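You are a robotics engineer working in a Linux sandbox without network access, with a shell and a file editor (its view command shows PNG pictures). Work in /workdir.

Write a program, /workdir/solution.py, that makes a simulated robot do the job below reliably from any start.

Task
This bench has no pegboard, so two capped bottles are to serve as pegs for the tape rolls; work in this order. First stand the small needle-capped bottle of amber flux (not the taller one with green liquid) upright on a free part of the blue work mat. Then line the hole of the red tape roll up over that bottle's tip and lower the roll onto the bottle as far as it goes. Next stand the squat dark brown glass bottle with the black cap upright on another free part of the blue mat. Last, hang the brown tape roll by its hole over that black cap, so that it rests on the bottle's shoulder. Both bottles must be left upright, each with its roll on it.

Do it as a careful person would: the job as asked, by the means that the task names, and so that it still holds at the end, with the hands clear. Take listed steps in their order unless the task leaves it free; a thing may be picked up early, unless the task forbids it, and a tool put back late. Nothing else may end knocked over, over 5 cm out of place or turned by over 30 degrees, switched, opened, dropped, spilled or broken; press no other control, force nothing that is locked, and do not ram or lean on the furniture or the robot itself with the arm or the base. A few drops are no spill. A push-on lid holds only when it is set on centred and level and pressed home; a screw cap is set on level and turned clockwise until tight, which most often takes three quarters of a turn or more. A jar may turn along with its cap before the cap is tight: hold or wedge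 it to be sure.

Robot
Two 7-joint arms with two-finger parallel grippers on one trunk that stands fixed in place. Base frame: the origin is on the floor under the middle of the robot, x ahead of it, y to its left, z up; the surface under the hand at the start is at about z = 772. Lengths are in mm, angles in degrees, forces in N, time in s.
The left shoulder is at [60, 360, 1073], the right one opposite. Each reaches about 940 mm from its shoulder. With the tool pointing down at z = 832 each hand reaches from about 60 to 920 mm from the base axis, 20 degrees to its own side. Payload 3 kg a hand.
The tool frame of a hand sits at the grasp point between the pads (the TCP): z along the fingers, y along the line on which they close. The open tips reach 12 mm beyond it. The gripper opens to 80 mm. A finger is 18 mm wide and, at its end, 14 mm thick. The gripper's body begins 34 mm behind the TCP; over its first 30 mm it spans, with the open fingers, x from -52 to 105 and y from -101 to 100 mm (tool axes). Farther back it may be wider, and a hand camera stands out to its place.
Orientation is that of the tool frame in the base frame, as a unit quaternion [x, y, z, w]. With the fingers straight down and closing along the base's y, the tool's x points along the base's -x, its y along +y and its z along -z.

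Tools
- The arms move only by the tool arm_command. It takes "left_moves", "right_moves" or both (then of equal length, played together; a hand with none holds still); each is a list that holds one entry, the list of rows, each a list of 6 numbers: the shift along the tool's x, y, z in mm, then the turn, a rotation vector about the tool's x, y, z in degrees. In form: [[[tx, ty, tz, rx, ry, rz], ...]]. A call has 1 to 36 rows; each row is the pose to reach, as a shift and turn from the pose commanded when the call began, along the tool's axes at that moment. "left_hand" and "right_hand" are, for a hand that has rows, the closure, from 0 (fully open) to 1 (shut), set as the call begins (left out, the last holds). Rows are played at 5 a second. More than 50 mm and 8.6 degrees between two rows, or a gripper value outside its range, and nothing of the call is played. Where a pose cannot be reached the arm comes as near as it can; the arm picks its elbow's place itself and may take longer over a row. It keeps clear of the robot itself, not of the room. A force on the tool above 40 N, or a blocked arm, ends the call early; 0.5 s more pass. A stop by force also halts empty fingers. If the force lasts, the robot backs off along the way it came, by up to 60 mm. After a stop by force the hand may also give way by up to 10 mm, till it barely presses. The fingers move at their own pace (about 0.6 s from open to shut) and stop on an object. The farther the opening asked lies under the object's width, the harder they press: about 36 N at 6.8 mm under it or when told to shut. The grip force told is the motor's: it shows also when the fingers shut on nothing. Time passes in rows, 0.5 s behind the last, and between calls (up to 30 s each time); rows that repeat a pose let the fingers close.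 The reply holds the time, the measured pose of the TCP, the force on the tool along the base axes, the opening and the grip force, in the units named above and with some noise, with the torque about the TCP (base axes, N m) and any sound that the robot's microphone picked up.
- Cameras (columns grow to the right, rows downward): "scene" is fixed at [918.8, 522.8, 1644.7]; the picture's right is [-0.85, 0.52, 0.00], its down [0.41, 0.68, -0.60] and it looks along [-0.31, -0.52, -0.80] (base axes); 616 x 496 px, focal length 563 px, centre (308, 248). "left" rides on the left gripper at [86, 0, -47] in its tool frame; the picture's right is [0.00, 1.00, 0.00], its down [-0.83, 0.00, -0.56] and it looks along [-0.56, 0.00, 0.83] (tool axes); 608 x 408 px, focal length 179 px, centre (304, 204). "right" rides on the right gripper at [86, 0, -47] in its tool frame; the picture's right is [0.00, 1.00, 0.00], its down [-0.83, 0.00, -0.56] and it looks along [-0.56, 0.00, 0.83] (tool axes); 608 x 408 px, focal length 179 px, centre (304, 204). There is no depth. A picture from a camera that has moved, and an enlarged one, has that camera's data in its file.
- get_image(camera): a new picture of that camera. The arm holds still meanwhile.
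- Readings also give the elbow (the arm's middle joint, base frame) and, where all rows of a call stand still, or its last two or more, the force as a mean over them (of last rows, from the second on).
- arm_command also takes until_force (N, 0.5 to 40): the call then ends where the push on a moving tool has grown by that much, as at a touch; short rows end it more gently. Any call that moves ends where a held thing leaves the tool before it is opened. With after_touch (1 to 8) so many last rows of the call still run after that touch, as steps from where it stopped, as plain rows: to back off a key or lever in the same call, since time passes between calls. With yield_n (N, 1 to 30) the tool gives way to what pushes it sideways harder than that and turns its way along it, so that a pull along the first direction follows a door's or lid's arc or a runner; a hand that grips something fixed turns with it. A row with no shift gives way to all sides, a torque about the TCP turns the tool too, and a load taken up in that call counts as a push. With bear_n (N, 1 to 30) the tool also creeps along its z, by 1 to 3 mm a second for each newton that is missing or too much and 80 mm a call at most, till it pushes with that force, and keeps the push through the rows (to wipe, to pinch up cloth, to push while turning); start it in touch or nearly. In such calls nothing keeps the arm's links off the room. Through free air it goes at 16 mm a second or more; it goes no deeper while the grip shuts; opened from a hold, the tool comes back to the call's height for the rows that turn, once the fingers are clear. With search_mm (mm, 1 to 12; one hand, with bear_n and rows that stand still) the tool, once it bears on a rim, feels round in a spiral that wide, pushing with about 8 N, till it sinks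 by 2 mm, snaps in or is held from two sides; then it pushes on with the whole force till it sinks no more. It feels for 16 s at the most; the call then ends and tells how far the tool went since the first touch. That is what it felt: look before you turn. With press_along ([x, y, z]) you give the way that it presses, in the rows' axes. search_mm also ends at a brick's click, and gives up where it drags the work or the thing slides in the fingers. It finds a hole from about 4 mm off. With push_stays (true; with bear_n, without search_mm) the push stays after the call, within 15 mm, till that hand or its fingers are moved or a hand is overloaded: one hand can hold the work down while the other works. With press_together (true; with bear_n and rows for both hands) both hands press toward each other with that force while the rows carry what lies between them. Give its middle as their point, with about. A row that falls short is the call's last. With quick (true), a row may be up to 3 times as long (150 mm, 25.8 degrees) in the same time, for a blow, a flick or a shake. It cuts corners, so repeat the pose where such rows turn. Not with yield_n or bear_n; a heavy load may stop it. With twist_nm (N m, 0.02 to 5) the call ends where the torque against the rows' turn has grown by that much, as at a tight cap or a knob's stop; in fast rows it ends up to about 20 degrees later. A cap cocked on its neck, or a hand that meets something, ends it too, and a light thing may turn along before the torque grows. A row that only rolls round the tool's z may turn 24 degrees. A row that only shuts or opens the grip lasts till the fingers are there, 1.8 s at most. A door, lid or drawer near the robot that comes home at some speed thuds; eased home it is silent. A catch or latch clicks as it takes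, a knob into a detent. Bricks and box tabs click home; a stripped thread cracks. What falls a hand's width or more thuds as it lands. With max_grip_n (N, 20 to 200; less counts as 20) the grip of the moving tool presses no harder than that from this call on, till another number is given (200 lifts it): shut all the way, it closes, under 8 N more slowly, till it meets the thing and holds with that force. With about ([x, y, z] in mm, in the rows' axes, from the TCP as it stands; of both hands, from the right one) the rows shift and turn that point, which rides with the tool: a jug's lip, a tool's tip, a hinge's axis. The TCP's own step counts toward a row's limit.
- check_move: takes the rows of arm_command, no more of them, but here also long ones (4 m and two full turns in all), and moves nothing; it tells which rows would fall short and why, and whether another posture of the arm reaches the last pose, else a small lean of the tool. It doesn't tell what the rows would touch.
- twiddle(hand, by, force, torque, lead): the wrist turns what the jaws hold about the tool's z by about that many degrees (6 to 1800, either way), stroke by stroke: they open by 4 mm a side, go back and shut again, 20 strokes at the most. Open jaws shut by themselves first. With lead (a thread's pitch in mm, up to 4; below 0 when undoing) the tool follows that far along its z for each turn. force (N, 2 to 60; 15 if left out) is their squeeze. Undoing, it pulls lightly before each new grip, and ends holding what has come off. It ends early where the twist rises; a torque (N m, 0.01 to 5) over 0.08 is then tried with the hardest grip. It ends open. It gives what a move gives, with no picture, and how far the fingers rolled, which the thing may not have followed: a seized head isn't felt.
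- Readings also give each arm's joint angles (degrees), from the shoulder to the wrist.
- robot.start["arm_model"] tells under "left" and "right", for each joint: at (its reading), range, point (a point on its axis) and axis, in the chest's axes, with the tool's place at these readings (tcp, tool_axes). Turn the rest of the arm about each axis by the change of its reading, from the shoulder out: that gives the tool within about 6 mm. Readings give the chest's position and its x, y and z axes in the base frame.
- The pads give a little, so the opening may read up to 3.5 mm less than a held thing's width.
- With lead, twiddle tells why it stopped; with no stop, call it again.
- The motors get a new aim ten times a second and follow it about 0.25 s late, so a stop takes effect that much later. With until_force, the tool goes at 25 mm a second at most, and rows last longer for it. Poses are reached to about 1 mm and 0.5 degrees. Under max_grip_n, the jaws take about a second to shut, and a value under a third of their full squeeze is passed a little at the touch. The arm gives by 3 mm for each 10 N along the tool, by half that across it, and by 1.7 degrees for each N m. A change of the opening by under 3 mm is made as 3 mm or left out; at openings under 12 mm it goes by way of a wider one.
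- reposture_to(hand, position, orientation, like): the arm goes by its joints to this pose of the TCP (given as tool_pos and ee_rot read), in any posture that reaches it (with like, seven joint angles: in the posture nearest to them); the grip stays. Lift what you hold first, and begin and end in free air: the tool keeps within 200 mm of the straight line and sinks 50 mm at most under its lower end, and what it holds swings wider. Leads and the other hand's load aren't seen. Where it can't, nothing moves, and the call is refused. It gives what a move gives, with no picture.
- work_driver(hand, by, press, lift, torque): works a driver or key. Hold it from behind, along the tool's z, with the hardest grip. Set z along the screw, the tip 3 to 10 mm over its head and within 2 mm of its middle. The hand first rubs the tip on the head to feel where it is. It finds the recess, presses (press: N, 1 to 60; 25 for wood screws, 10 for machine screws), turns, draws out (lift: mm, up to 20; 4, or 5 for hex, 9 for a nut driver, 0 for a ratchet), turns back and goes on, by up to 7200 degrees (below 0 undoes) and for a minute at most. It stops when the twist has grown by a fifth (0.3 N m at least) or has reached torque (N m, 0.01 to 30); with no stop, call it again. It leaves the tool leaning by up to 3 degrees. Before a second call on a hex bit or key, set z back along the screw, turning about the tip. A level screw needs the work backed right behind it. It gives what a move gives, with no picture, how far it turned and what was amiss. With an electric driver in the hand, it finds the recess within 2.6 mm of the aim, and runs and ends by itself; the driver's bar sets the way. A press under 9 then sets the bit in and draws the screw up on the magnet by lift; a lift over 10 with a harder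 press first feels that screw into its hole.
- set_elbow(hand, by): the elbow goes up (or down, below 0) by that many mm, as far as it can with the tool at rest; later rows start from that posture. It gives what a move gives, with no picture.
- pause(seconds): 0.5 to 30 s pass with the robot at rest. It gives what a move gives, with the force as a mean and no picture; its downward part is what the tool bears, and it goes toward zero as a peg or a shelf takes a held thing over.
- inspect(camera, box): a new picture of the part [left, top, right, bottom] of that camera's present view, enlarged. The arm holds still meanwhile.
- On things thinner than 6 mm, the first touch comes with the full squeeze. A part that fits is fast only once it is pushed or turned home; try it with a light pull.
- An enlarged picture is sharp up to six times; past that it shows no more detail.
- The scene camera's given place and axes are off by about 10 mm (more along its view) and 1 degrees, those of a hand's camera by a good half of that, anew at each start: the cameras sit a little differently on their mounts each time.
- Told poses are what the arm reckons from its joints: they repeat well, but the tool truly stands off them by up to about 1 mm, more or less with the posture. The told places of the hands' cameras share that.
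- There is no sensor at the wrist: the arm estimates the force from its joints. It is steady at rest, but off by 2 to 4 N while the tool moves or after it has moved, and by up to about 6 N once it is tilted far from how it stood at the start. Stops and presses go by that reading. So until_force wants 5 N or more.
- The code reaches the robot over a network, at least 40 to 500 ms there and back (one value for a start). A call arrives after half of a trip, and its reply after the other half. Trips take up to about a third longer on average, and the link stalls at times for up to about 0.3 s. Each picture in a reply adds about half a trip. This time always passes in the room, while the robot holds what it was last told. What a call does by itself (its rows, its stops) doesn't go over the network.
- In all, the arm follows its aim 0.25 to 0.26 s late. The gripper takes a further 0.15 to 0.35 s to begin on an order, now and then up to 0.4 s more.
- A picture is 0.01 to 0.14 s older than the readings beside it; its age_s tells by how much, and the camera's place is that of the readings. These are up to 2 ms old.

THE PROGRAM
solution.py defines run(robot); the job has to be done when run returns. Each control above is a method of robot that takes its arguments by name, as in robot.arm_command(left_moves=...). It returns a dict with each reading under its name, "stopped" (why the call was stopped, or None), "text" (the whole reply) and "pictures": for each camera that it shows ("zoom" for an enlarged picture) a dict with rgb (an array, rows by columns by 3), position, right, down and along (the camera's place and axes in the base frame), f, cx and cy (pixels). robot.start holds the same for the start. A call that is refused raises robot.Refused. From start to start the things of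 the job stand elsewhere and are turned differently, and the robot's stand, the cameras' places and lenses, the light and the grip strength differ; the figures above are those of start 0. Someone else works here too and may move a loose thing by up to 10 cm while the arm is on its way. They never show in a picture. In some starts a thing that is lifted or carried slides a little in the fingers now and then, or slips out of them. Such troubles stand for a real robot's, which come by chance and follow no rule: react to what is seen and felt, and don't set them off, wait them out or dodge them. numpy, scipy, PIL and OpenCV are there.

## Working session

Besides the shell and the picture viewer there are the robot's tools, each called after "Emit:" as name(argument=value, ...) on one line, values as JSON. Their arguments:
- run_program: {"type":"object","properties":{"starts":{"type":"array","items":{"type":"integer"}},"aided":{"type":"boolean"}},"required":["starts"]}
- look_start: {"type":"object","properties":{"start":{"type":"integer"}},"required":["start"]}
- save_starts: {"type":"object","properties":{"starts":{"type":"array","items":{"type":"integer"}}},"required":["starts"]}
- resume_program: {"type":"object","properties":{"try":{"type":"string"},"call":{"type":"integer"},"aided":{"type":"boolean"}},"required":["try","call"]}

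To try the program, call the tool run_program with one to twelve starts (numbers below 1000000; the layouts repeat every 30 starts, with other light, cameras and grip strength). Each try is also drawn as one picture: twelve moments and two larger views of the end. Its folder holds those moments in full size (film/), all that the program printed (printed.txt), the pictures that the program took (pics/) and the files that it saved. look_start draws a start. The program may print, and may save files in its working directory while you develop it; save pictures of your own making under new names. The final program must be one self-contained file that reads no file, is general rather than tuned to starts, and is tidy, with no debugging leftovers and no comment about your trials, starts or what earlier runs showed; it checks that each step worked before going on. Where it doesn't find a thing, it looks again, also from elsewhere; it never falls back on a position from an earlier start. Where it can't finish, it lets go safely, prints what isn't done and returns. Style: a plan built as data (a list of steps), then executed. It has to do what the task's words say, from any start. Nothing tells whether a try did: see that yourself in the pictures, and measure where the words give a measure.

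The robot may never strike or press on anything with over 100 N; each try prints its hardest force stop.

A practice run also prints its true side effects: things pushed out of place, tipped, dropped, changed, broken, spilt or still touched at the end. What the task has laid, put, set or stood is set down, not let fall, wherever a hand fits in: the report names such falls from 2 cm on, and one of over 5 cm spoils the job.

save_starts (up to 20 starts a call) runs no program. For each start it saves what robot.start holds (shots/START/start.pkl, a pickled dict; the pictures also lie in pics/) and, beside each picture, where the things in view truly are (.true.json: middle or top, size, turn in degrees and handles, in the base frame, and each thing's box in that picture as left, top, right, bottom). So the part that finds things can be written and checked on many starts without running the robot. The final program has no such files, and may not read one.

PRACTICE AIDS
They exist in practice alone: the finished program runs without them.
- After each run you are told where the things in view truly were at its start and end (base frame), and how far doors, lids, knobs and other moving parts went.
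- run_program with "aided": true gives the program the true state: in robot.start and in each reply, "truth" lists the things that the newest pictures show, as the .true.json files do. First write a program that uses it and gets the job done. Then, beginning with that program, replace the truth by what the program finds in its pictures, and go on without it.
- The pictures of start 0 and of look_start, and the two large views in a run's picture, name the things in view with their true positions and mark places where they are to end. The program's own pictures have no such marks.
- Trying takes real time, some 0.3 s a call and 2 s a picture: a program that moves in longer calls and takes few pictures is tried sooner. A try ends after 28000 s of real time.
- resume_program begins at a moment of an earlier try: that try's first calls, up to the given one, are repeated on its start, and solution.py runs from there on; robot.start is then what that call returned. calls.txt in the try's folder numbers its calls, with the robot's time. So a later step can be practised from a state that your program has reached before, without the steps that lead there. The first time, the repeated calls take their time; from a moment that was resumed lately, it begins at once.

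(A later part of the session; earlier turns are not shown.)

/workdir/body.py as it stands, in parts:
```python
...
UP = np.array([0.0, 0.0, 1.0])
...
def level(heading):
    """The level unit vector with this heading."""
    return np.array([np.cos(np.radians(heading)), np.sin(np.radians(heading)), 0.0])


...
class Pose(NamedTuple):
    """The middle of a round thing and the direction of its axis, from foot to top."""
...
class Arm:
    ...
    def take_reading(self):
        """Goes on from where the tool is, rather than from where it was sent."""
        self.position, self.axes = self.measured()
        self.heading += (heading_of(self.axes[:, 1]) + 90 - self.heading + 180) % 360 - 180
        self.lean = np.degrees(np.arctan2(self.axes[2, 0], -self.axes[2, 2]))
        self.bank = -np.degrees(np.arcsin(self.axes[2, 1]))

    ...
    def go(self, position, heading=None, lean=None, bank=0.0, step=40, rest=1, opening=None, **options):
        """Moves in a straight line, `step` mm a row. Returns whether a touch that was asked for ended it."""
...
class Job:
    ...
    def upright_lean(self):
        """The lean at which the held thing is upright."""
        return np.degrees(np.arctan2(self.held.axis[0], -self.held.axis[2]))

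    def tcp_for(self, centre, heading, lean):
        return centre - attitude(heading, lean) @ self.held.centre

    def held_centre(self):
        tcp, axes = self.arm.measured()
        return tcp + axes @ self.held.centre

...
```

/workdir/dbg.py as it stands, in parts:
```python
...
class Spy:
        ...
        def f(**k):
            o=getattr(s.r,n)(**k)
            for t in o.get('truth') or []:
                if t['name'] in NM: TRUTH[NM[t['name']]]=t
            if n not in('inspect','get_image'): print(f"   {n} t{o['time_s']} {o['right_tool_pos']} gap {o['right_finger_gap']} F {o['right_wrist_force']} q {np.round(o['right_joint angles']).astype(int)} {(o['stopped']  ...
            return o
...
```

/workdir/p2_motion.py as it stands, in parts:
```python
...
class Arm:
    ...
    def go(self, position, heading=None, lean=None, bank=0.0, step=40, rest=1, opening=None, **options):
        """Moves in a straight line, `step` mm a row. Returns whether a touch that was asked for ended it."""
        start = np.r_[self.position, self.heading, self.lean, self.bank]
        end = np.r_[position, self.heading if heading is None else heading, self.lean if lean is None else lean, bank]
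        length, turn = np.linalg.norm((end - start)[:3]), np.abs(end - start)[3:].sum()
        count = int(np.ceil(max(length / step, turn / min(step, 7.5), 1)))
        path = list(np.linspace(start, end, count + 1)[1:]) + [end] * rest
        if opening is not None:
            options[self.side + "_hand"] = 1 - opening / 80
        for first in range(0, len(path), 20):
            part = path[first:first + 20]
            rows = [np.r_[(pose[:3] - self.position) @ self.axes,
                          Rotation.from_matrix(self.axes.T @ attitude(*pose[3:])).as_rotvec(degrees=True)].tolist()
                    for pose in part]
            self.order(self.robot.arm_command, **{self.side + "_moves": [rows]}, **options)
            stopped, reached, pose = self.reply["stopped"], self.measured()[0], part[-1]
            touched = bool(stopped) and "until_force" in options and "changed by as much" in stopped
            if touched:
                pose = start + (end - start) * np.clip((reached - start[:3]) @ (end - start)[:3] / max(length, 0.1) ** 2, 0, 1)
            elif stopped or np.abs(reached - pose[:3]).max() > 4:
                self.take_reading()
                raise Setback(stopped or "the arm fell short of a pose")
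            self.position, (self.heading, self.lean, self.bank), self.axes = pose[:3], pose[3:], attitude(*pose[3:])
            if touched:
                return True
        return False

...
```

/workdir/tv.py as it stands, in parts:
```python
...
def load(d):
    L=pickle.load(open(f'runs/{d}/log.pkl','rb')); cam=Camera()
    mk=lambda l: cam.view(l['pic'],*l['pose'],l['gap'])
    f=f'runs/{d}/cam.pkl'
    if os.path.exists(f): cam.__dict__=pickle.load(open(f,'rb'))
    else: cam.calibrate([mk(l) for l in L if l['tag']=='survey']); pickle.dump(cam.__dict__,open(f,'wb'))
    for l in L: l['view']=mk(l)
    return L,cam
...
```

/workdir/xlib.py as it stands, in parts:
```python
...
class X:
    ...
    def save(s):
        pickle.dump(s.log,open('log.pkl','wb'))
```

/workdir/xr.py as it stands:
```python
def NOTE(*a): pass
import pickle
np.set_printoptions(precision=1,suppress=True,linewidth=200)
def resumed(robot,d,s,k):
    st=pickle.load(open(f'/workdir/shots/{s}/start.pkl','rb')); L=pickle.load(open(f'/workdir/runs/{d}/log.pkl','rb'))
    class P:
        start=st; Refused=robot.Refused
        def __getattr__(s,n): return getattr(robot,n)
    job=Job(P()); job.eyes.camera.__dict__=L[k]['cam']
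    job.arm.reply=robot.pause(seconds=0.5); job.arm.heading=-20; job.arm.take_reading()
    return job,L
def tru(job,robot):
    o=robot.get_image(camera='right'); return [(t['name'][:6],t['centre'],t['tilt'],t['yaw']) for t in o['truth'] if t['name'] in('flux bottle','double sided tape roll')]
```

```bash
cd /workdir && awk '/step stand the flux/{n++} n>=1' runs/014_start1/dbg.txt | cut -c1-175 | sed -e 's/arm_command/ac/' -e 's/stopped in row/row/' -e 's/(right hand): the force on the tool changed.*/TOUCH/' | awk 'NR<=100' | sed 's/ q \[[^]]*\]//' 
```

```text
18 [4] h-30 l35 step stand the flux bottle on the mat
18 [4] h-30 l35 grasp 92.96774100231109 [876.    8.2 812. ] 24.2786085936447 45
   reposture_to t52.1 [760.1, -44.9, 939.2] gap 80.0 F [-0.7, 0.9, -0.7]  
52 [5] h24 l45 fit flux bottle [882.1  11.3 786. ] tilt 0.3 sup 0.74 like 0.85 err [ 0.1  1.3 -0. ] ttilt 0
   ac t54.3 [839.4, -6.3, 850.7] gap 42.1 F [-0.2, 2.2, -1.0]  
54 [6] h24 l45 fit flux bottle [881.7  10.9 785.3] tilt 0.7 sup 0.76 like 0.83 err [-0.3  0.9 -0.7] ttilt 0
   ac t57.9 [878.6, 9.8, 807.8] gap 42.1 F [-0.7, 0.5, -1.8]  
58 [7] h24 l45 fit flux bottle [882.   11.  784.3] tilt 0.5 sup 0.65 like 0.72 err [ 0.   1.  -1.7] ttilt 0
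   ac t61.6 [878.5, 10.0, 808.0] gap 19.5 F [-0.4, 0.3, -1.5]  
62 [7] h24 l45 carry [668. 216. 765.] 1.1228545097899802 0 [621.6 229.8 838.  -16.6  44.5]
   ac t64.5 [878.6, 9.6, 866.7] gap 19.5 F [-0.2, 1.7, -1.9]  
   ac t68.3 [621.6, 231.2, 868.1] gap 19.5 F [0.0, 1.0, -0.4]  
68 [8] h-17 l44 fit flux bottle [624.9 230.9 845. ] tilt 0.3 sup 0.34 like 0.60 err [-0.1  1.9 -2. ] ttilt 3
68 [8] h-17 l44 fit flux bottle [625.5 230.6 850.1] tilt 0.8 sup 0.34 like 0.58 err [0.5 1.6 3.1] ttilt 3
68 [8] h-17 l44 fit flux bottle [624.9 230.9 845. ] tilt 0.3 sup 0.34 like 0.60 err [-0.1  1.9 -2. ] ttilt 3
68 [8] h-17 l44 fit flux bottle [622.9 232.1 860.1] tilt 23.0 sup 0.23 like 0.53 err [-2.1  3.1 13.1] ttilt 3
   ac t71.1 [621.8, 231.2, 868.2] gap 19.5 F [0.3, 0.8, -0.5]  
   ac t72.8 [622.8, 231.4, 945.3] gap 19.5 F [-0.4, -0.9, -0.6]  
   reposture_to t75.5 [559.9, 60.1, 950.2] gap 19.5 F [-0.2, 0.7, -1.8]  
76 [8] h10 l15 carry [668. 216. 765.] 0.8367517691053425 0 [621.6 229.8 838.  -16.6  44.5]
   ac t77.7 [559.8, 59.4, 945.0] gap 19.5 F [-0.6, 1.5, -1.5]  
   ac t80.2 [621.4, 229.7, 944.5] gap 19.5 F [-0.3, 0.7, -1.1]  
80 [9] h-17 l44 fit flux bottle [624.8 228.9 921.6] tilt 2.8 sup 0.52 like 0.61 err [-0.2  0.9 -1.4] ttilt 3
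80 [10] h-17 l44 bare 1.0
   ac t82.7 [664.6, 215.9, 943.8] gap 19.5 F [-0.4, 0.4, -1.6]  
83 [11] h-17 l44 fit flux bottle [667.6 215.2 921.4] tilt 3.2 sup 0.58 like 0.69 err [-0.4  1.2 -1.6] ttilt 3
   ac t84.2 [665.0, 217.0, 943.0] gap 19.5 F [-0.2, -0.3, -1.5]  
   ac t88.9 [664.0, 216.4, 845.6] gap 19.5 F [0.9, 0.8, -0.5]  
   ac t90.6 [663.9, 216.4, 821.7] gap 19.5 F [-0.6, 0.8, 0.1]  
   ac t93.8 [664.1, 216.9, 809.1] gap 19.5 F [0.7, -0.1, 0.4] row 12 TOUCH
94 [11] h-16 l44 floor 762.2163550386455
   ac t95.5 [664.0, 216.9, 809.0] gap 41.3 F [0.7, 0.3, -0.3]  
   ac t97.6 [617.0, 230.3, 859.5] gap 41.3 F [-0.5, 0.2, -0.5]  
98 [12] h-16 l44 fit flux bottle [667.  214.9 785.5] tilt 0.4 sup 0.78 like 0.82 err [-0.   0.9 -1.5] ttilt 0
98 [12] h-16 l44 step hang the red roll on the flux bottle
98 [12] h-16 l44 grasp 0.75 [476.  154.7 782. ] -23.964110583656364 35
   ac t99.7 [587.2, 239.4, 891.1] gap 41.3 F [-0.3, 0.2, -0.9]  
   ac t101.2 [559.2, 247.8, 945.3] gap 41.3 F [0.2, 0.8, 0.0]  
   reposture_to t103.0 [382.0, 196.3, 929.3] gap 41.3 F [-0.6, -0.4, 0.3]  
103 [13] h-24 l35 fit red roll [476.  156.5 769.3] tilt 0.5 sup 0.95 like 0.96 err [-0.   0.5  0.3] ttilt 0
   ac t105.1 [443.8, 169.9, 826.4] gap 80.0 F [0.9, -0.1, -0.6]  
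105 [14] h-24 l35 fit red roll [476.2 156.2 769.3] tilt 0.2 sup 0.97 like 0.97 err [0.2 0.2 0.3] ttilt 0
   ac t108.8 [474.7, 155.7, 777.3] gap 80.0 F [-0.5, 1.0, -0.7]  
109 [15] h-24 l35 fit red roll [476.2 156.3 768.9] tilt 0.4 sup 0.95 like 0.85 err [ 0.2  0.3 -0.1] ttilt 0
   ac t111.9 [474.6, 155.7, 777.4] gap 46.0 F [-0.5, 0.9, -0.6]  
112 [15] h-24 l35 carry [667.  214.9 762.2] 0.596278278604327 0 [620.8 216.2 869.6  -1.6  35. ]
   ac t113.3 [475.3, 155.9, 807.4] gap 46.0 F [0.1, 0.9, -1.3]  
   ac t115.7 [620.7, 215.1, 868.4] gap 46.0 F [-0.1, 0.9, -0.8]  
116 [16] h-2 l35 fit red roll [622.  215.3 860.1] tilt 0.2 sup 0.84 like 0.64 err [0.  0.3 0.1] ttilt 0
116 [17] h-2 l35 fit flux bottle [667.2 215.1 785.1] tilt 0.2 sup 0.82 like 0.88 err [ 0.2  1.1 -1.9] ttilt 0
   ac t118.1 [665.0, 214.1, 867.2] gap 46.0 F [-1.1, 1.7, -1.4]  
118 [18] h-2 l35 fit red roll [666.4 213.9 858.5] tilt 0.2 sup 0.93 like 0.87 err [ 0.4 -0.1 -0.5] ttilt 0
   ac t119.6 [665.1, 213.9, 866.2] gap 46.0 F [-0.7, 1.2, -1.5]  
   ac t121.9 [665.0, 214.3, 827.3] gap 46.0 F [-0.6, 1.8, -1.0]  
   ac t123.6 [668.0, 216.0, 817.6] gap 46.0 F [-1.1, 0.6, -0.3]  
   ac t126.6 [667.7, 216.3, 811.0] gap 46.0 F [-1.0, 1.5, 0.0] row 11 TOUCH
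127 [18] h-2 l25 thread 28.634344108953997
   ac t127.7 [667.5, 216.3, 811.8] gap 46.0 F [-1.0, 1.3, -0.8]  
   ac t129.4 [664.0, 214.3, 811.9] gap 46.0 F [0.4, 1.0, -2.4]  
   ac t131.7 [659.6, 212.5, 811.9] gap 46.0 F [-0.1, 0.0, 2.8]  
   ac t133.2 [660.4, 213.3, 811.5] gap 46.0 F [0.3, 1.1, -0.2] row 4 TOUCH
133 [18] h-2 l35 down [-0.9 -0.4  0. ] False [-5.4 -2.  31.6]
133 [18] h-2 l35 carry [667.2 215.1 762.2] 0.14779973609334193 0 [620.8 216.5 869.9  -1.6  35.1]
   ac t135.2 [660.6, 212.1, 871.3] gap 46.0 F [-0.9, 0.2, -2.2]  
   ac t136.5 [620.1, 216.9, 871.8] gap 46.0 F [-0.4, 0.1, -0.1]  
136 [19] h-2 l35 fit red roll [621.4 216.9 863.7] tilt 0.1 sup 0.82 like 0.64 err [ 0.4  0.9 -0.3] ttilt 1
136 [20] h-2 l35 fit flux bottle [664.2 214.6 785.4] tilt 0.1 sup 0.86 like 0.88 err [ 0.2  0.6 -1.6] ttilt 0
136 [20] h-2 l35 carry [664.2 214.6 762.2] 0.15053450577212374 0 [617.9 215.6 869.3  -1.5  35.1]
   ac t138.5 [620.3, 216.9, 871.9] gap 46.0 F [-0.3, 0.0, -0.1]  
   ac t139.6 [618.1, 216.2, 872.0] gap 46.0 F [-0.6, 1.0, -1.0]  
140 [21] h-1 l35 fit red roll [619.5 216.5 863.6] tilt 0.1 sup 0.89 like 0.64 err [ 0.5  0.5 -0.4] ttilt 1
140 [22] h-1 l35 fit flux bottle [664.6 214.5 785.1] tilt 0.3 sup 0.79 like 0.88 err [ 0.6  0.5 -1.9] ttilt 0
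   ac t142.2 [662.9, 213.8, 873.2] gap 46.0 F [-0.9, 1.3, -1.8]  
142 [23] h-1 l35 fit red roll [664.3 214.  865.1] tilt 0.1 sup 0.90 like 0.87 err [0.3 1.  0.1] ttilt 1
   ac t143.6 [663.0, 214.8, 874.7] gap 46.0 F [-0.8, 1.9, -2.1]  
   ac t146.3 [662.4, 214.1, 828.6] gap 46.0 F [-0.6, 1.2, 0.1]  
   ac t148.0 [665.5, 215.2, 819.9] gap 46.0 F [0.5, 0.7, -1.0]  
   ac t151.5 [665.1, 215.7, 811.1] gap 46.0 F [0.2, 0.0, -0.6] row 14 TOUCH
152 [23] h-1 l25 thread 29.291352398265417
   ac t152.6 [664.9, 215.6, 811.8] gap 46.0 F [0.3, -0.1, -1.3]  
   ac t154.3 [662.2, 213.8, 812.3] gap 46.0 F [0.8, 1.6, -0.2]  
   ac t156.6 [657.6, 212.5, 811.8] gap 46.0 F [-0.4, -1.2, 2.0]  
   ac t158.2 [657.6, 212.8, 811.7] gap 46.0 F [-0.1, 0.0, -0.1] row 5 TOUCH
158 [23] h-1 l35 down [-0.9 -0.4  0. ] False [-5.6 -1.5 32.4]
158 [23] h-1 l35 carry [664.6 214.5 762.2] 0.14882313283506662 0 [618.2 215.4 869.3  -1.5  35.1]
   ac t160.1 [658.1, 212.5, 871.6] gap 46.0 F [-0.1, 1.1, -1.7]  
   ac t161.4 [617.7, 216.8, 870.8] gap 46.0 F [0.0, 1.0, -1.3]  
161 [24] h-1 l35 fit red roll [619.2 216.9 862.6] tilt 1.2 sup 0.87 like 0.64 err [ 0.2  0.9 -0.4] ttilt 1
161 [25] h-1 l35 fit flux bottle [664.1 214.7 786.9] tilt 1.8 sup 0.73 like 0.79 err [ 1.1  1.7 -0.1] ttilt 0
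   ac t163.7 [662.9, 214.9, 872.0] gap 46.0 F [-0.5, 0.5, -1.5]  
164 [26] h-1 l36 fit red roll [664.3 215.2 863.7] tilt 0.2 sup 0.92 like 0.88 err [ 0.3  0.2 -0.3] ttilt 0
   ac t165.1 [662.6, 215.2, 873.0] gap 46.0 F [-0.7, 0.7, -0.8]  
   ac t167.6 [661.3, 214.7, 829.4] gap 46.0 F [-0.5, 0.6, -1.1]  
   ac t169.5 [664.8, 216.4, 818.9] gap 46.0 F [-0.5, 0.8, 0.1]  
   ac t172.9 [664.3, 215.8, 811.0] gap 46.0 F [0.0, 1.7, -0.1] row 14 TOUCH
173 [26] h-1 l26 thread 28.97380156912334
   ac t174.0 [665.6, 215.7, 811.8] gap 46.0 F [0.0, 1.2, -0.6]  
   ac t175.7 [662.0, 213.8, 811.8] gap 46.0 F [0.2, 0.8, -0.5]  
   ac t178.0 [656.8, 212.4, 811.8] gap 46.0 F [0.0, 1.1, 4.0]  
   ac t179.6 [657.8, 212.7, 811.0] gap 46.0 F [0.0, 1.8, -0.9] row 5 TOUCH
```

```bash
cd /workdir && python3 - <<'E'
import pickle,glob,numpy as np
for d in sorted(glob.glob('runs/007_start*')+glob.glob('runs/008*')):
    try: L=pickle.load(open(d+'/log.pkl','rb'))
    except Exception as e: print(d,e); continue
    s=d[5:]
    for l in L:
        if l['tag'] in('red entered','red down','red done z'):
            T=l['truth']; f,r=T['flux'],T['red']
            s+=f" | {l['tag'][4:8]} rel {(r['yaw']-f['yaw'])%360:.0f} z {r['centre'][2]:.0f} t{r['tilt']} d {np.round(np.array(r['centre'][:2])-f['centre'][:2])}"
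    print(s)
L=pickle.load(open('runs/010_start1/log.pkl','rb'))
for i in (16,21,22): T=L[i]['truth']; print(i,(T['red roll']['yaw']-T['flux bottle']['yaw'])%360,T['red roll']['centre'])
for d in ('014_start1','014_start2'):
    L=pickle.load(open(f'runs/{d}/log.pkl','rb')); last=None
    for i,l in enumerate(L):
        T=l['truth']
        if 'red roll' in T and np.linalg.norm(np.array(T['red roll']['centre'][:2])-T['flux bottle']['centre'][:2])<8:
            x=((T['red roll']['yaw']-T['flux bottle']['yaw'])%360,T['red roll']['centre'][2]//10,T['red roll']['tilt'],T['flux bottle']['tilt'])
            if x!=last: print(d,i,round(l['t']),x)
            last=x
E
```

```text
007_start1 | ente rel 92 z 820 t0 d [-1. -2.] | down rel 86 z 796 t8 d [-1. -2.] | done rel 90 z 772 t0 d [ 0. -1.]
007_start2 | ente rel 263 z 821 t0 d [-1. -2.] | down rel 263 z 804 t0 d [-1. -1.] | done rel 264 z 802 t10 d [-1. -1.]
007_start3 | ente rel 204 z 820 t0 d [-1. -3.] | down rel 205 z 802 t1 d [-1. -2.] | done rel 211 z 772 t0 d [-1.  0.]
007_start4 | ente rel 229 z 820 t0 d [ 0. -3.] | down rel 229 z 803 t0 d [ 0. -2.] | done rel 229 z 802 t6 d [ 0. -3.]
007_start5 | ente rel 183 z 820 t0 d [-1. -2.] | down rel 184 z 772 t0 d [-1. -3.] | done rel 184 z 772 t0 d [-1. -3.]
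007_start6 | ente rel 63 z 821 t0 d [ 0. -2.] | down rel 64 z 772 t0 d [-1. -2.] | done rel 64 z 772 t0 d [ 0. -2.]
007_start7 | ente rel 205 z 819 t0 d [-1. -3.] | down rel 205 z 802 t0 d [ 0. -3.] | done rel 207 z 772 t0 d [-1.  0.]
007_start8 | ente rel 24 z 818 t0 d [-2. -3.] | down rel 24 z 803 t0 d [-2. -2.] | done rel 47 z 772 t0 d [-2.  1.]
runs/008_start3 [Errno 2] No such file or directory: 'runs/008_start3/log.pkl'
16 169.0 [574.0, 177.0, 859.0]
21 191.0 [616.0, 162.0, 772.0]
22 191.0 [616.0, 162.0, 772.0]
014_start1 18 118 (167.0, 85.0, 0, 0)
014_start1 23 142 (167.0, 86.0, 1, 0)
014_start1 26 164 (168.0, 86.0, 0, 0)
014_start1 27 184 (182.0, 77.0, 0, 0)
014_start2 16 114 (274.0, 86.0, 1, 0)
014_start2 17 134 (274.0, 86.0, 1, 1)
014_start2 36 208 (271.0, 86.0, 0, 0)
014_start2 62 338 (254.0, 86.0, 0, 0)
014_start2 68 378 (253.0, 86.0, 0, 0)
014_start2 69 397 (253.0, 80.0, 6, 0)
014_start2 76 416 (268.0, 86.0, 4, 0)
014_start2 77 435 (271.0, 86.0, 4, 1)
014_start2 78 435 (270.0, 86.0, 4, 1)
014_start2 80 435 (270.0, 86.0, 4, 6)
014_start2 81 435 (270.0, 86.0, 4, 7)
```

```bash
cd /workdir
grep -n " 119\.\| 118\." runs/014_start1/calls.txt; cat > x1.py <<'E'
def run(robot):
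    job,L=resumed(robot,'014_start1',1,18); A=job.arm
    p=Pose(*L[18]['fits'][0][1]); tcp,R=L[18]['shot'][1:3]; job.held=Pose((p.centre-tcp)@R,p.axis@R)
    foot=np.array([667.2,215.1,762.2]); way=level(-156); h0=A.heading; l0=job.upright_lean(); side=np.cross(UP,way)
    def to(d,h,tw,**k):
        t=A.go(job.tcp_for(foot+d*way+(h+9)*UP,h0+tw,l0),h0+tw,l0,**k)
        c=job.held_centre()-foot; return t,np.array([c@way,c@side,c[2]-9])
    to(2,48,0,step=6)
    for tw in (0,5,9,13,17,21,25,13,9,17):
        to(2.6,41,tw,step=4); to(2.6,36,tw,step=2,rest=0); A.take_reading()
        t,c=to(2.6,23,tw,step=1,rest=0,until_force=5); b=tru(job,robot)
        print(tw,t,c,b[0][1:],b[1][2],(b[1][3]-b[0][3])%30)
        A.go(A.position+12*UP,step=2)
E
cat body.py xr.py x1.py > solution.py
```

```text
51:51 118.1 s arm_command
52:52 118.3 s inspect
53:53 119.6 s arm_command
```

Emit:
resume_program(try="014_start1", call=53, aided=true)

```text
start 1: the program ran to its end; ended at 202 s after 52 calls; force stops 0; side effects: stock tape is still touched; picture: runs/015_start1/film.png
truly, at the start (base frame, mm): flux bottle middle [882.0, 10.0, 786.0], turned -115.0 degrees; silicone work mat middle [700.0, 200.0, 763.0], turned -90.0 degrees; double sided tape roll middle [476.0, 156.0, 769.0], turned -12.0 degrees; primer bottle middle [410.0, -100.0, 775.0], turned -90.0 degrees; heat tape roll middle [306.0, 78.0, 772.0], turned -28.0 degrees; left mouse button middle [682.0, -189.0, 797.0], slid to -0.0 (shut 0.0, open 1.0); computer mouse middle [655.0, -177.0, 792.0], turned 4.0 degrees; right mouse button middle [680.0, -163.0, 797.0], slid to -0.0 (shut 0.0, open 1.0); mouse pad middle [748.0, -204.0, 774.0], turned -89.0 degrees; bottle cap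 middle [410.0, -100.0, 790.0], turned -90.0 degrees; magnet pin middle [722.0, 197.0, 776.0], turned -86.0 degrees; magnet pin middle [761.0, 225.0, 776.0], turned -86.0 degrees; glue remover middle [754.0, -74.0, 788.0], turned 9.0 degrees; phone back cover middle [803.0, -177.0, 781.0], turned -94.0 degrees; hot air hose middle [653.0, 459.0, 787.0]; phone mainboard middle [761.0, 198.0, 776.0], turned -86.0 degrees
truly, at the end (base frame, mm): flux bottle middle [667.0, 214.0, 787.0], turned -155.0 degrees; silicone work mat middle [700.0, 200.0, 763.0], turned -90.0 degrees; double sided tape roll middle [665.0, 214.0, 806.0], turned 28.0 degrees; primer bottle middle [410.0, -100.0, 775.0], turned -90.0 degrees; heat tape roll middle [306.0, 78.0, 772.0], turned -28.0 degrees; needle cap middle [664.0, 213.0, 814.0], turned -155.0 degrees; magnet pin middle [722.0, 197.0, 776.0], turned -86.0 degrees; magnet pin middle [761.0, 225.0, 776.0], turned -86.0 degrees; phone mainboard middle [761.0, 198.0, 776.0], turned -86.0 degrees; magnet pin middle [759.0, 171.0, 776.0], turned -86.0 degrees; tweezer leg middle [713.0, 124.0, 767.0], turned to -0.0 degrees (shut 0.0, open 5.0); tweezers middle [709.0, 117.0, 767.0], turned -159.0 degrees; board holder plate middle [787.0, 193.0, 769.0], turned -105.0 degrees; magnet pin middle [788.0, 173.0, 776.0], turned -86.0 degrees; magnet pin middle [799.0, 209.0, 776.0], turned -86.0 degrees; opening card middle [680.0, 66.0, 764.0], turned -20.0 degrees
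truly, parts that move: left mouse button slides from 0 (shut) to 1 (open) mm: -0 at the start, -0 to -0 on the way, -0 at the end; right mouse button slides from 0 (shut) to 1 (open) mm: -0 at the start, -0 to -0 on the way, -0 at the end; tweezer leg turns from 0 (shut) to 5 (open) degrees: -0 at the start, -0 to -0 on the way, -0 at the end; remover rod turns from 0 (shut) to 360 (open) degrees: 0 at the start, 0 to 0 on the way, 0 at the end; pgdn key slides from 0 (shut) to 2 (open) mm: -0 at the start, -0 to -0 on the way, -0 at the end; pgup key slides from 0 (shut) to 2 (open) mm: -0 at the start, -0 to -0 on the way, -0 at the end; right key slides from 0 (shut) to 2 (open) mm: -0 at the start, -0 to -0 on the way, -0 at the end; rshift key slides from 0 (shut) to 2 (open) mm: -0 at the start, -0 to -0 on the way, -0 at the end
0 True [ 2.7 -0.5 32.8] ([667.0, 214.0, 788.0], 0, -156.0) 1 17.0
5 True [ 2.5 -0.5 32.8] ([667.0, 214.0, 788.0], 0, -156.0) 1 22.0
9 True [ 2.   0.3 32.8] ([667.0, 215.0, 787.0], 0, -156.0) 1 26.0
13 False [ 2.1  0.2 24.1] ([667.0, 215.0, 787.0], 0, -156.0) 1 0.0
17 True [ 2.1  0.  31.1] ([668.0, 215.0, 788.0], 1, -156.0) 1 4.0
21 True [ 2.2 -0.3 31.1] ([667.0, 215.0, 788.0], 1, -156.0) 1 8.0
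25 True [ 2.   0.1 31.1] ([667.0, 215.0, 788.0], 1, -156.0) 1 12.0
13 False [ 2.4  0.6 23.2] ([667.0, 214.0, 787.0], 0, -156.0) 0 0.0
9 False [ 2.7 -0.3 22.4] ([667.0, 215.0, 787.0], 0, -156.0) 1 26.0
17 False [ 2.2 -0.  23. ] ([667.0, 215.0, 787.0], 0, -155.0) 1 3.0
```

```bash
cd /workdir && grep -v "^   " runs/014_start2/dbg.txt | cut -c1-135 | awk '$1>50 && $1<260' | awk '{k=$2" "$5} !(k==p && $5=="fit"); {p=k}' | cut -d' ' -f1-30; grep "^   " runs/014_start2/dbg.txt | sed 's/ q \[[^]]*\]//' | sed -e 's/arm_command/ac/' -e 's/stopped in row/row/' -e 's/(right hand): the force on the tool changed.*/TOUCH/' | awk '{t=substr($2,2)+0} t>116 && t<136'
```

```text
51 [5] h3 l45 fit flux bottle [881.8 -88.9 784.6] tilt 0.2 sup 0.78 like 0.85 err [-0.2  1.1 -1.4] ttilt 0
53 [6] h3 l45 fit flux bottle [881.1 -89.3 784.4] tilt 0.8 sup 0.82 like 0.85 err [-0.9  0.7 -1.6] ttilt 0
57 [7] h3 l45 fit flux bottle [881.3 -89.3 783.8] tilt 0.5 sup 0.72 like 0.77 err [-0.7  0.7 -2.2] ttilt 0
61 [7] h3 l45 carry [672. 140. 765.] 1.2217813149843586 0 [627.3 156.9 837.3 -20.7  44.7]
67 [8] h-21 l45 fit flux bottle [630.1 157.2 840. ] tilt 2.0 sup 0.33 like 0.61 err [-0.9  1.2 -5. ] ttilt 5
74 [8] h10 l15 carry [672. 140. 765.] 1.354855705466617 0 [627.3 156.9 837.3 -20.7  44.7]
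79 [9] h-21 l45 fit flux bottle [629.9 157.  925.4] tilt 1.6 sup 0.33 like 0.21 err [-0.1  1.   0.4] ttilt 5
93 [10] h-21 l44 fit flux bottle [628.9 155.1 784.7] tilt 0.2 sup 0.81 like 0.82 err [-0.1  0.1 -2.3] ttilt 0
93 [10] h-21 l44 step hang the red roll on the flux bottle
93 [10] h-21 l44 grasp 1.3271053122475855 [314.7 -26.7 782. ] -37.384735347829576 35
99 [11] h-37 l35 fit red roll [309.5 -25.7 769.2] tilt 0.5 sup 0.96 like 0.96 err [-0.5  0.3  0.2] ttilt 0
101 [12] h-37 l35 fit red roll [309.6 -25.6 769. ] tilt 0.2 sup 0.98 like 0.97 err [-0.4  0.4 -0. ] ttilt 0
104 [13] h-37 l35 fit red roll [309.7 -25.5 768.5] tilt 0.3 sup 0.96 like 0.86 err [-0.3  0.5 -0.5] ttilt 0
107 [13] h-37 l35 carry [628.9 155.1 765. ] 0.841498548278178 0 [584.4 157.3 873.2  -2.8  35.7]
112 [14] h-3 l36 fit red roll [584.5 156.5 864.3] tilt 0.1 sup 0.86 like 0.66 err [-0.5  0.5 -0.7] ttilt 1
112 [15] h-3 l36 fit flux bottle [628.3 155.3 785.5] tilt 0.3 sup 0.85 like 0.88 err [-0.7  0.3 -1.5] ttilt 0
114 [16] h-3 l36 fit red roll [629.2 154.3 865. ] tilt 0.1 sup 0.89 like 0.65 err [-0.8  0.3  0. ] ttilt 1
124 [16] h-3 l28 thread 24.59588407921774
131 [16] h-3 l36 down [-0.7 -0.7  0. ] False [-3.8 -2.2 24.4]
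131 [16] h-3 l36 carry [628.3 155.3 765. ] 0.15239659377289946 0 [583.5 156.7 872.6  -2.8  35.8]
134 [17] h-3 l36 fit red roll [583.4 158.  863.6] tilt 0.4 sup 0.85 like 0.53 err [-0.6 -0.  -0.4] ttilt 1
134 [18] h-3 l36 fit flux bottle [617.7 143.6 786. ] tilt 0.4 sup 0.05 like 0.00 err [ 31.7 -16.4 -66. ] ttilt 1
134 [20] h-3 l36 fit flux bottle [509.1 138.8 777. ] tilt 89.3 sup 0.08 like 0.25 err [-83.9 -29.2 -10. ] ttilt 0
134 [21] h-3 l36 fit flux bottle [494.6 185.6 775.6] tilt 91.5 sup 0.10 like 0.48 err [-98.4  17.6 -11.4] ttilt 0
150 [21] h10 l15 carry [672.  52. 765.] 1.0136164591137056 0 [631.7  71.3 807.8 -26.   35.8]
156 [22] h-26 l36 fit red roll [631.7  72.  935.7] tilt 0.4 sup 0.88 like 0.66 err [-0.3  0.  -0.3] ttilt 1
156 [23] h-26 l36 bare 1.0
158 [24] h-26 l36 fit red roll [672.4  52.1 935.9] tilt 0.3 sup 0.92 like 0.68 err [-0.6  0.1 -0.1] ttilt 1
170 [24] h-26 l36 floor 762.5827647904148
174 [25] h-26 l36 fit red roll [671.6  52.  772. ] tilt 3.3 sup 0.89 like 0.97 err [ 0.6 -0.  -0. ] ttilt 0
174 [26] h-26 l36 fit flux bottle [615.3 142.1 784.9] tilt 6.6 sup 0.16 like 0.00 err [ 22.3 -25.9  -2.1] ttilt 0
190 [28] h-18 l30 fit flux bottle [615.9 143.5 785.9] tilt 1.6 sup 0.05 like 0.00 err [ 22.9 -24.5  -1.1] ttilt 0
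190 [30] h-18 l30 fit flux bottle [592.8 168.3 784.4] tilt 0.3 sup 0.77 like 0.84 err [-0.2  0.3 -2.6] ttilt 0
190 [30] h-18 l30 step hang the red roll on the flux bottle
190 [30] h-18 l30 grasp 0.3 [671.1  52.1 779.9] -26.00176208196323 35
193 [31] h-26 l35 fit red roll [669.9  52.3 771.6] tilt 0.8 sup 0.97 like 0.96 err [-1.1  0.3 -0.4] ttilt 0
194 [32] h-26 l35 fit red roll [671.   52.4 771.7] tilt 0.5 sup 0.96 like 0.97 err [-0.   0.4 -0.3] ttilt 0
198 [33] h-26 l35 fit red roll [671.   52.4 771.5] tilt 0.3 sup 0.99 like 0.92 err [ 0.   0.4 -0.5] ttilt 0
201 [33] h-26 l35 carry [592.8 168.3 762.6] 1.289787890884919 0 [546.7 168.5 869.6  -0.2  35.3]
206 [34] h-0 l35 fit red roll [547.2 169.6 861.2] tilt 0.3 sup 0.81 like 0.67 err [-0.8  0.6 -0.8] ttilt 0
206 [35] h-0 l35 fit flux bottle [592.6 168.1 784.4] tilt 0.4 sup 0.83 like 0.86 err [-0.4  0.1 -2.6] ttilt 0
208 [36] h-0 l35 fit red roll [592.5 168.8 860.9] tilt 0.2 sup 0.86 like 0.67 err [-0.5  0.8 -1.1] ttilt 0
216 [36] h-0 l28 thread 27.45309591381215
223 [36] h-0 l35 down [-0.7 -0.7  0. ] False [-3.6 -3.3 26.9]
223 [36] h-0 l35 carry [592.6 168.1 762.6] 0.9005359761605967 0 [546.5 167.1 869.9  -0.2  35.4]
226 [37] h-0 l35 fit red roll [548.4 167.5 861.8] tilt 0.4 sup 0.83 like 0.70 err [-0.6  0.5 -0.2] ttilt 0
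226 [38] h-0 l35 fit flux bottle [581.7 155.9 784.9] tilt 0.4 sup 0.06 like 0.00 err [ 23.7 -15.1  -3.1] ttilt 4
226 [40] h-0 l35 fit flux bottle [458.3 196.1 772.5] tilt 92.9 sup 0.10 like 0.49 err [-97.7  25.1 -14.5] ttilt 0
226 [41] h-0 l35 fit flux bottle [454.2 152.2 773.7] tilt 87.9 sup 0.07 like 0.48 err [-101.8  -18.8  -13.3] ttilt 0
243 [41] h10 l15 carry [700.  180.  762.6] 33.01673929214329 20 [656.9 171.8 812.7  10.2  15.4]
249 [42] h10 l15 fit red roll [654.4 172.5 937. ] tilt 20.2 sup 0.86 like 0.63 err [-0.6  0.5 -0. ] ttilt 20
249 [43] h10 l15 bare 1.0
252 [44] h10 l16 fit red roll [698.9 180.6 936.3] tilt 20.2 sup 0.88 like 0.64 err [-1.1  0.6 -0.7] ttilt 20
   ac t118.3 [628.3, 152.8, 831.5] gap 46.2 F [0.0, 1.2, 2.9]  
   ac t120.2 [631.0, 154.9, 820.8] gap 46.2 F [0.3, 0.5, 1.5]  
   ac t124.2 [630.9, 156.4, 809.5] gap 46.2 F [0.7, 1.2, 1.1] row 15 TOUCH
   ac t125.2 [630.7, 156.5, 811.2] gap 46.2 F [1.1, 1.7, 0.2]  
   ac t126.9 [627.8, 154.5, 811.5] gap 46.2 F [-0.4, 0.7, 0.8]  
   ac t129.2 [624.6, 151.2, 809.7] gap 46.2 F [1.0, 0.7, 3.0]  
   ac t131.0 [624.6, 152.4, 807.0] gap 46.2 F [0.3, -0.9, 2.3] row 6 TOUCH
   ac t132.8 [624.3, 151.0, 866.5] gap 46.2 F [0.1, 0.5, -0.7]  
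   ac t134.1 [583.7, 157.6, 872.4] gap 46.2 F [-0.4, -0.3, -0.6]  
```

View /workdir/runs/014_start2/film.png

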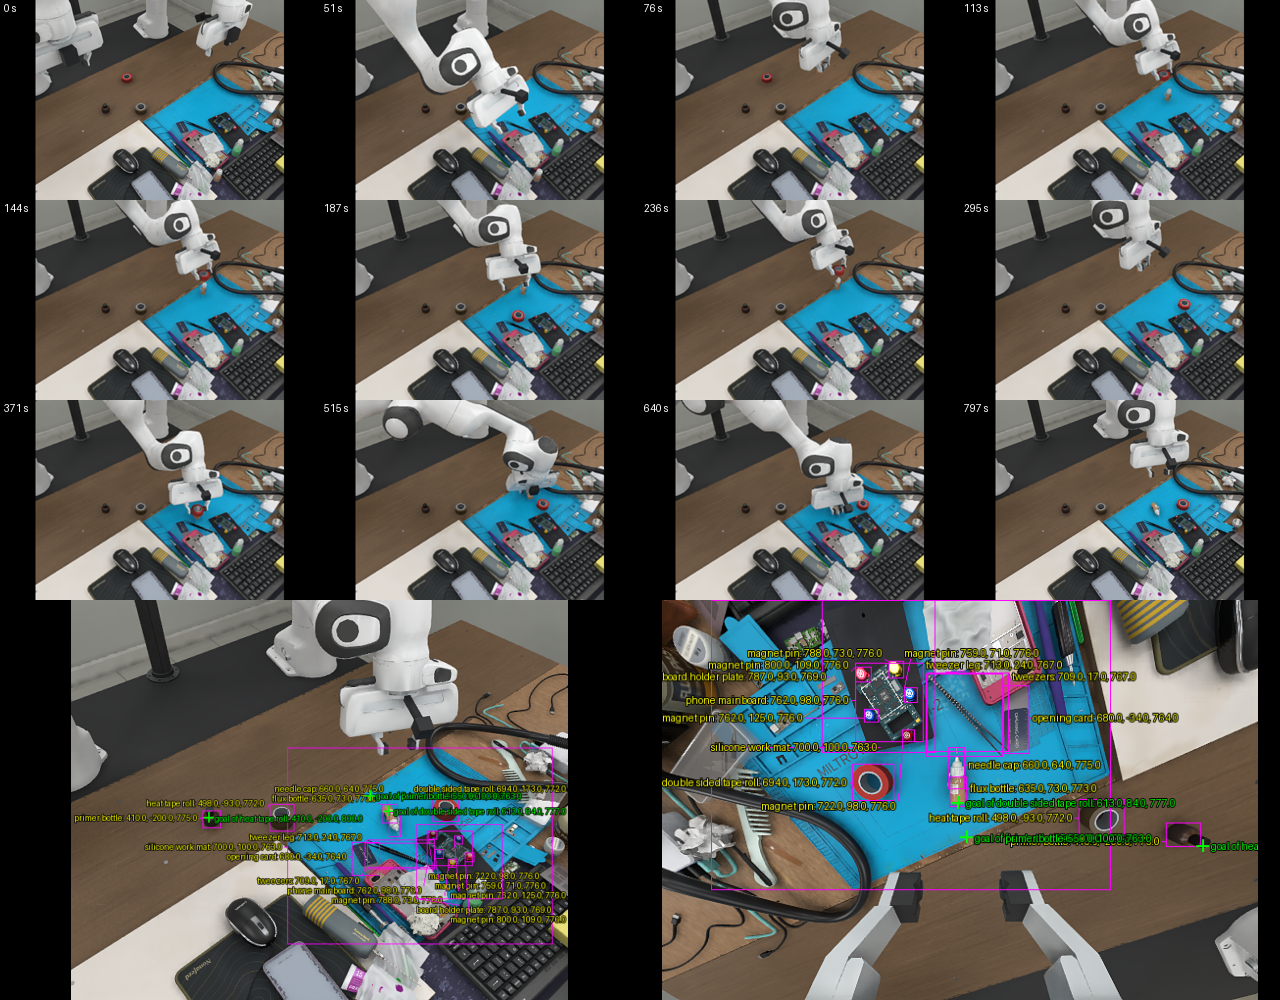

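```bash
cd /workdir && ls runs/014_start1/film runs/014_start2/film | tr '\n' ' '; python3 - <<'E'
from PIL import Image
a=Image.open('/workdir/runs/014_start2/film.png').crop((70,770,570,860)).resize((1500,270),Image.LANCZOS)
b=Image.open('/workdir/runs/014_start1/film.png').crop((0,600,1280,1000)).resize((1664,520),Image.LANCZOS)
M=Image.new('RGB',(1664,790)); M.paste(a,(0,0)); M.paste(b,(0,270)); M.save('/workdir/v/a.png')
E
cat start0/pics/000_scene.json | head -c 1500
```

```text
runs/014_start1/film: 00_0s.png 01_18s.png 02_58s.png 03_78s.png 04_95s.png 05_109s.png 06_129s.png 07_146s.png 08_173s.png 09_207s.png 10_230s.png 11_266s.png  runs/014_start2/film: 00_0s.png 01_51s.png 02_76s.png 03_113s.png 04_144s.png 05_187s.png 06_236s.png 07_295s.png 08_371s.png 09_515s.png 10_640s.png 11_797s.png {"position": [918.8, 522.8, 1644.7], "right": [-0.8549, 0.5189, 0.0], "down": [0.4137, 0.6816, -0.6036], "along": [-0.3132, -0.516, -0.7973], "f": 562.9, "cx": 308.0, "cy": 248.0, "age_s": 0.088}
```

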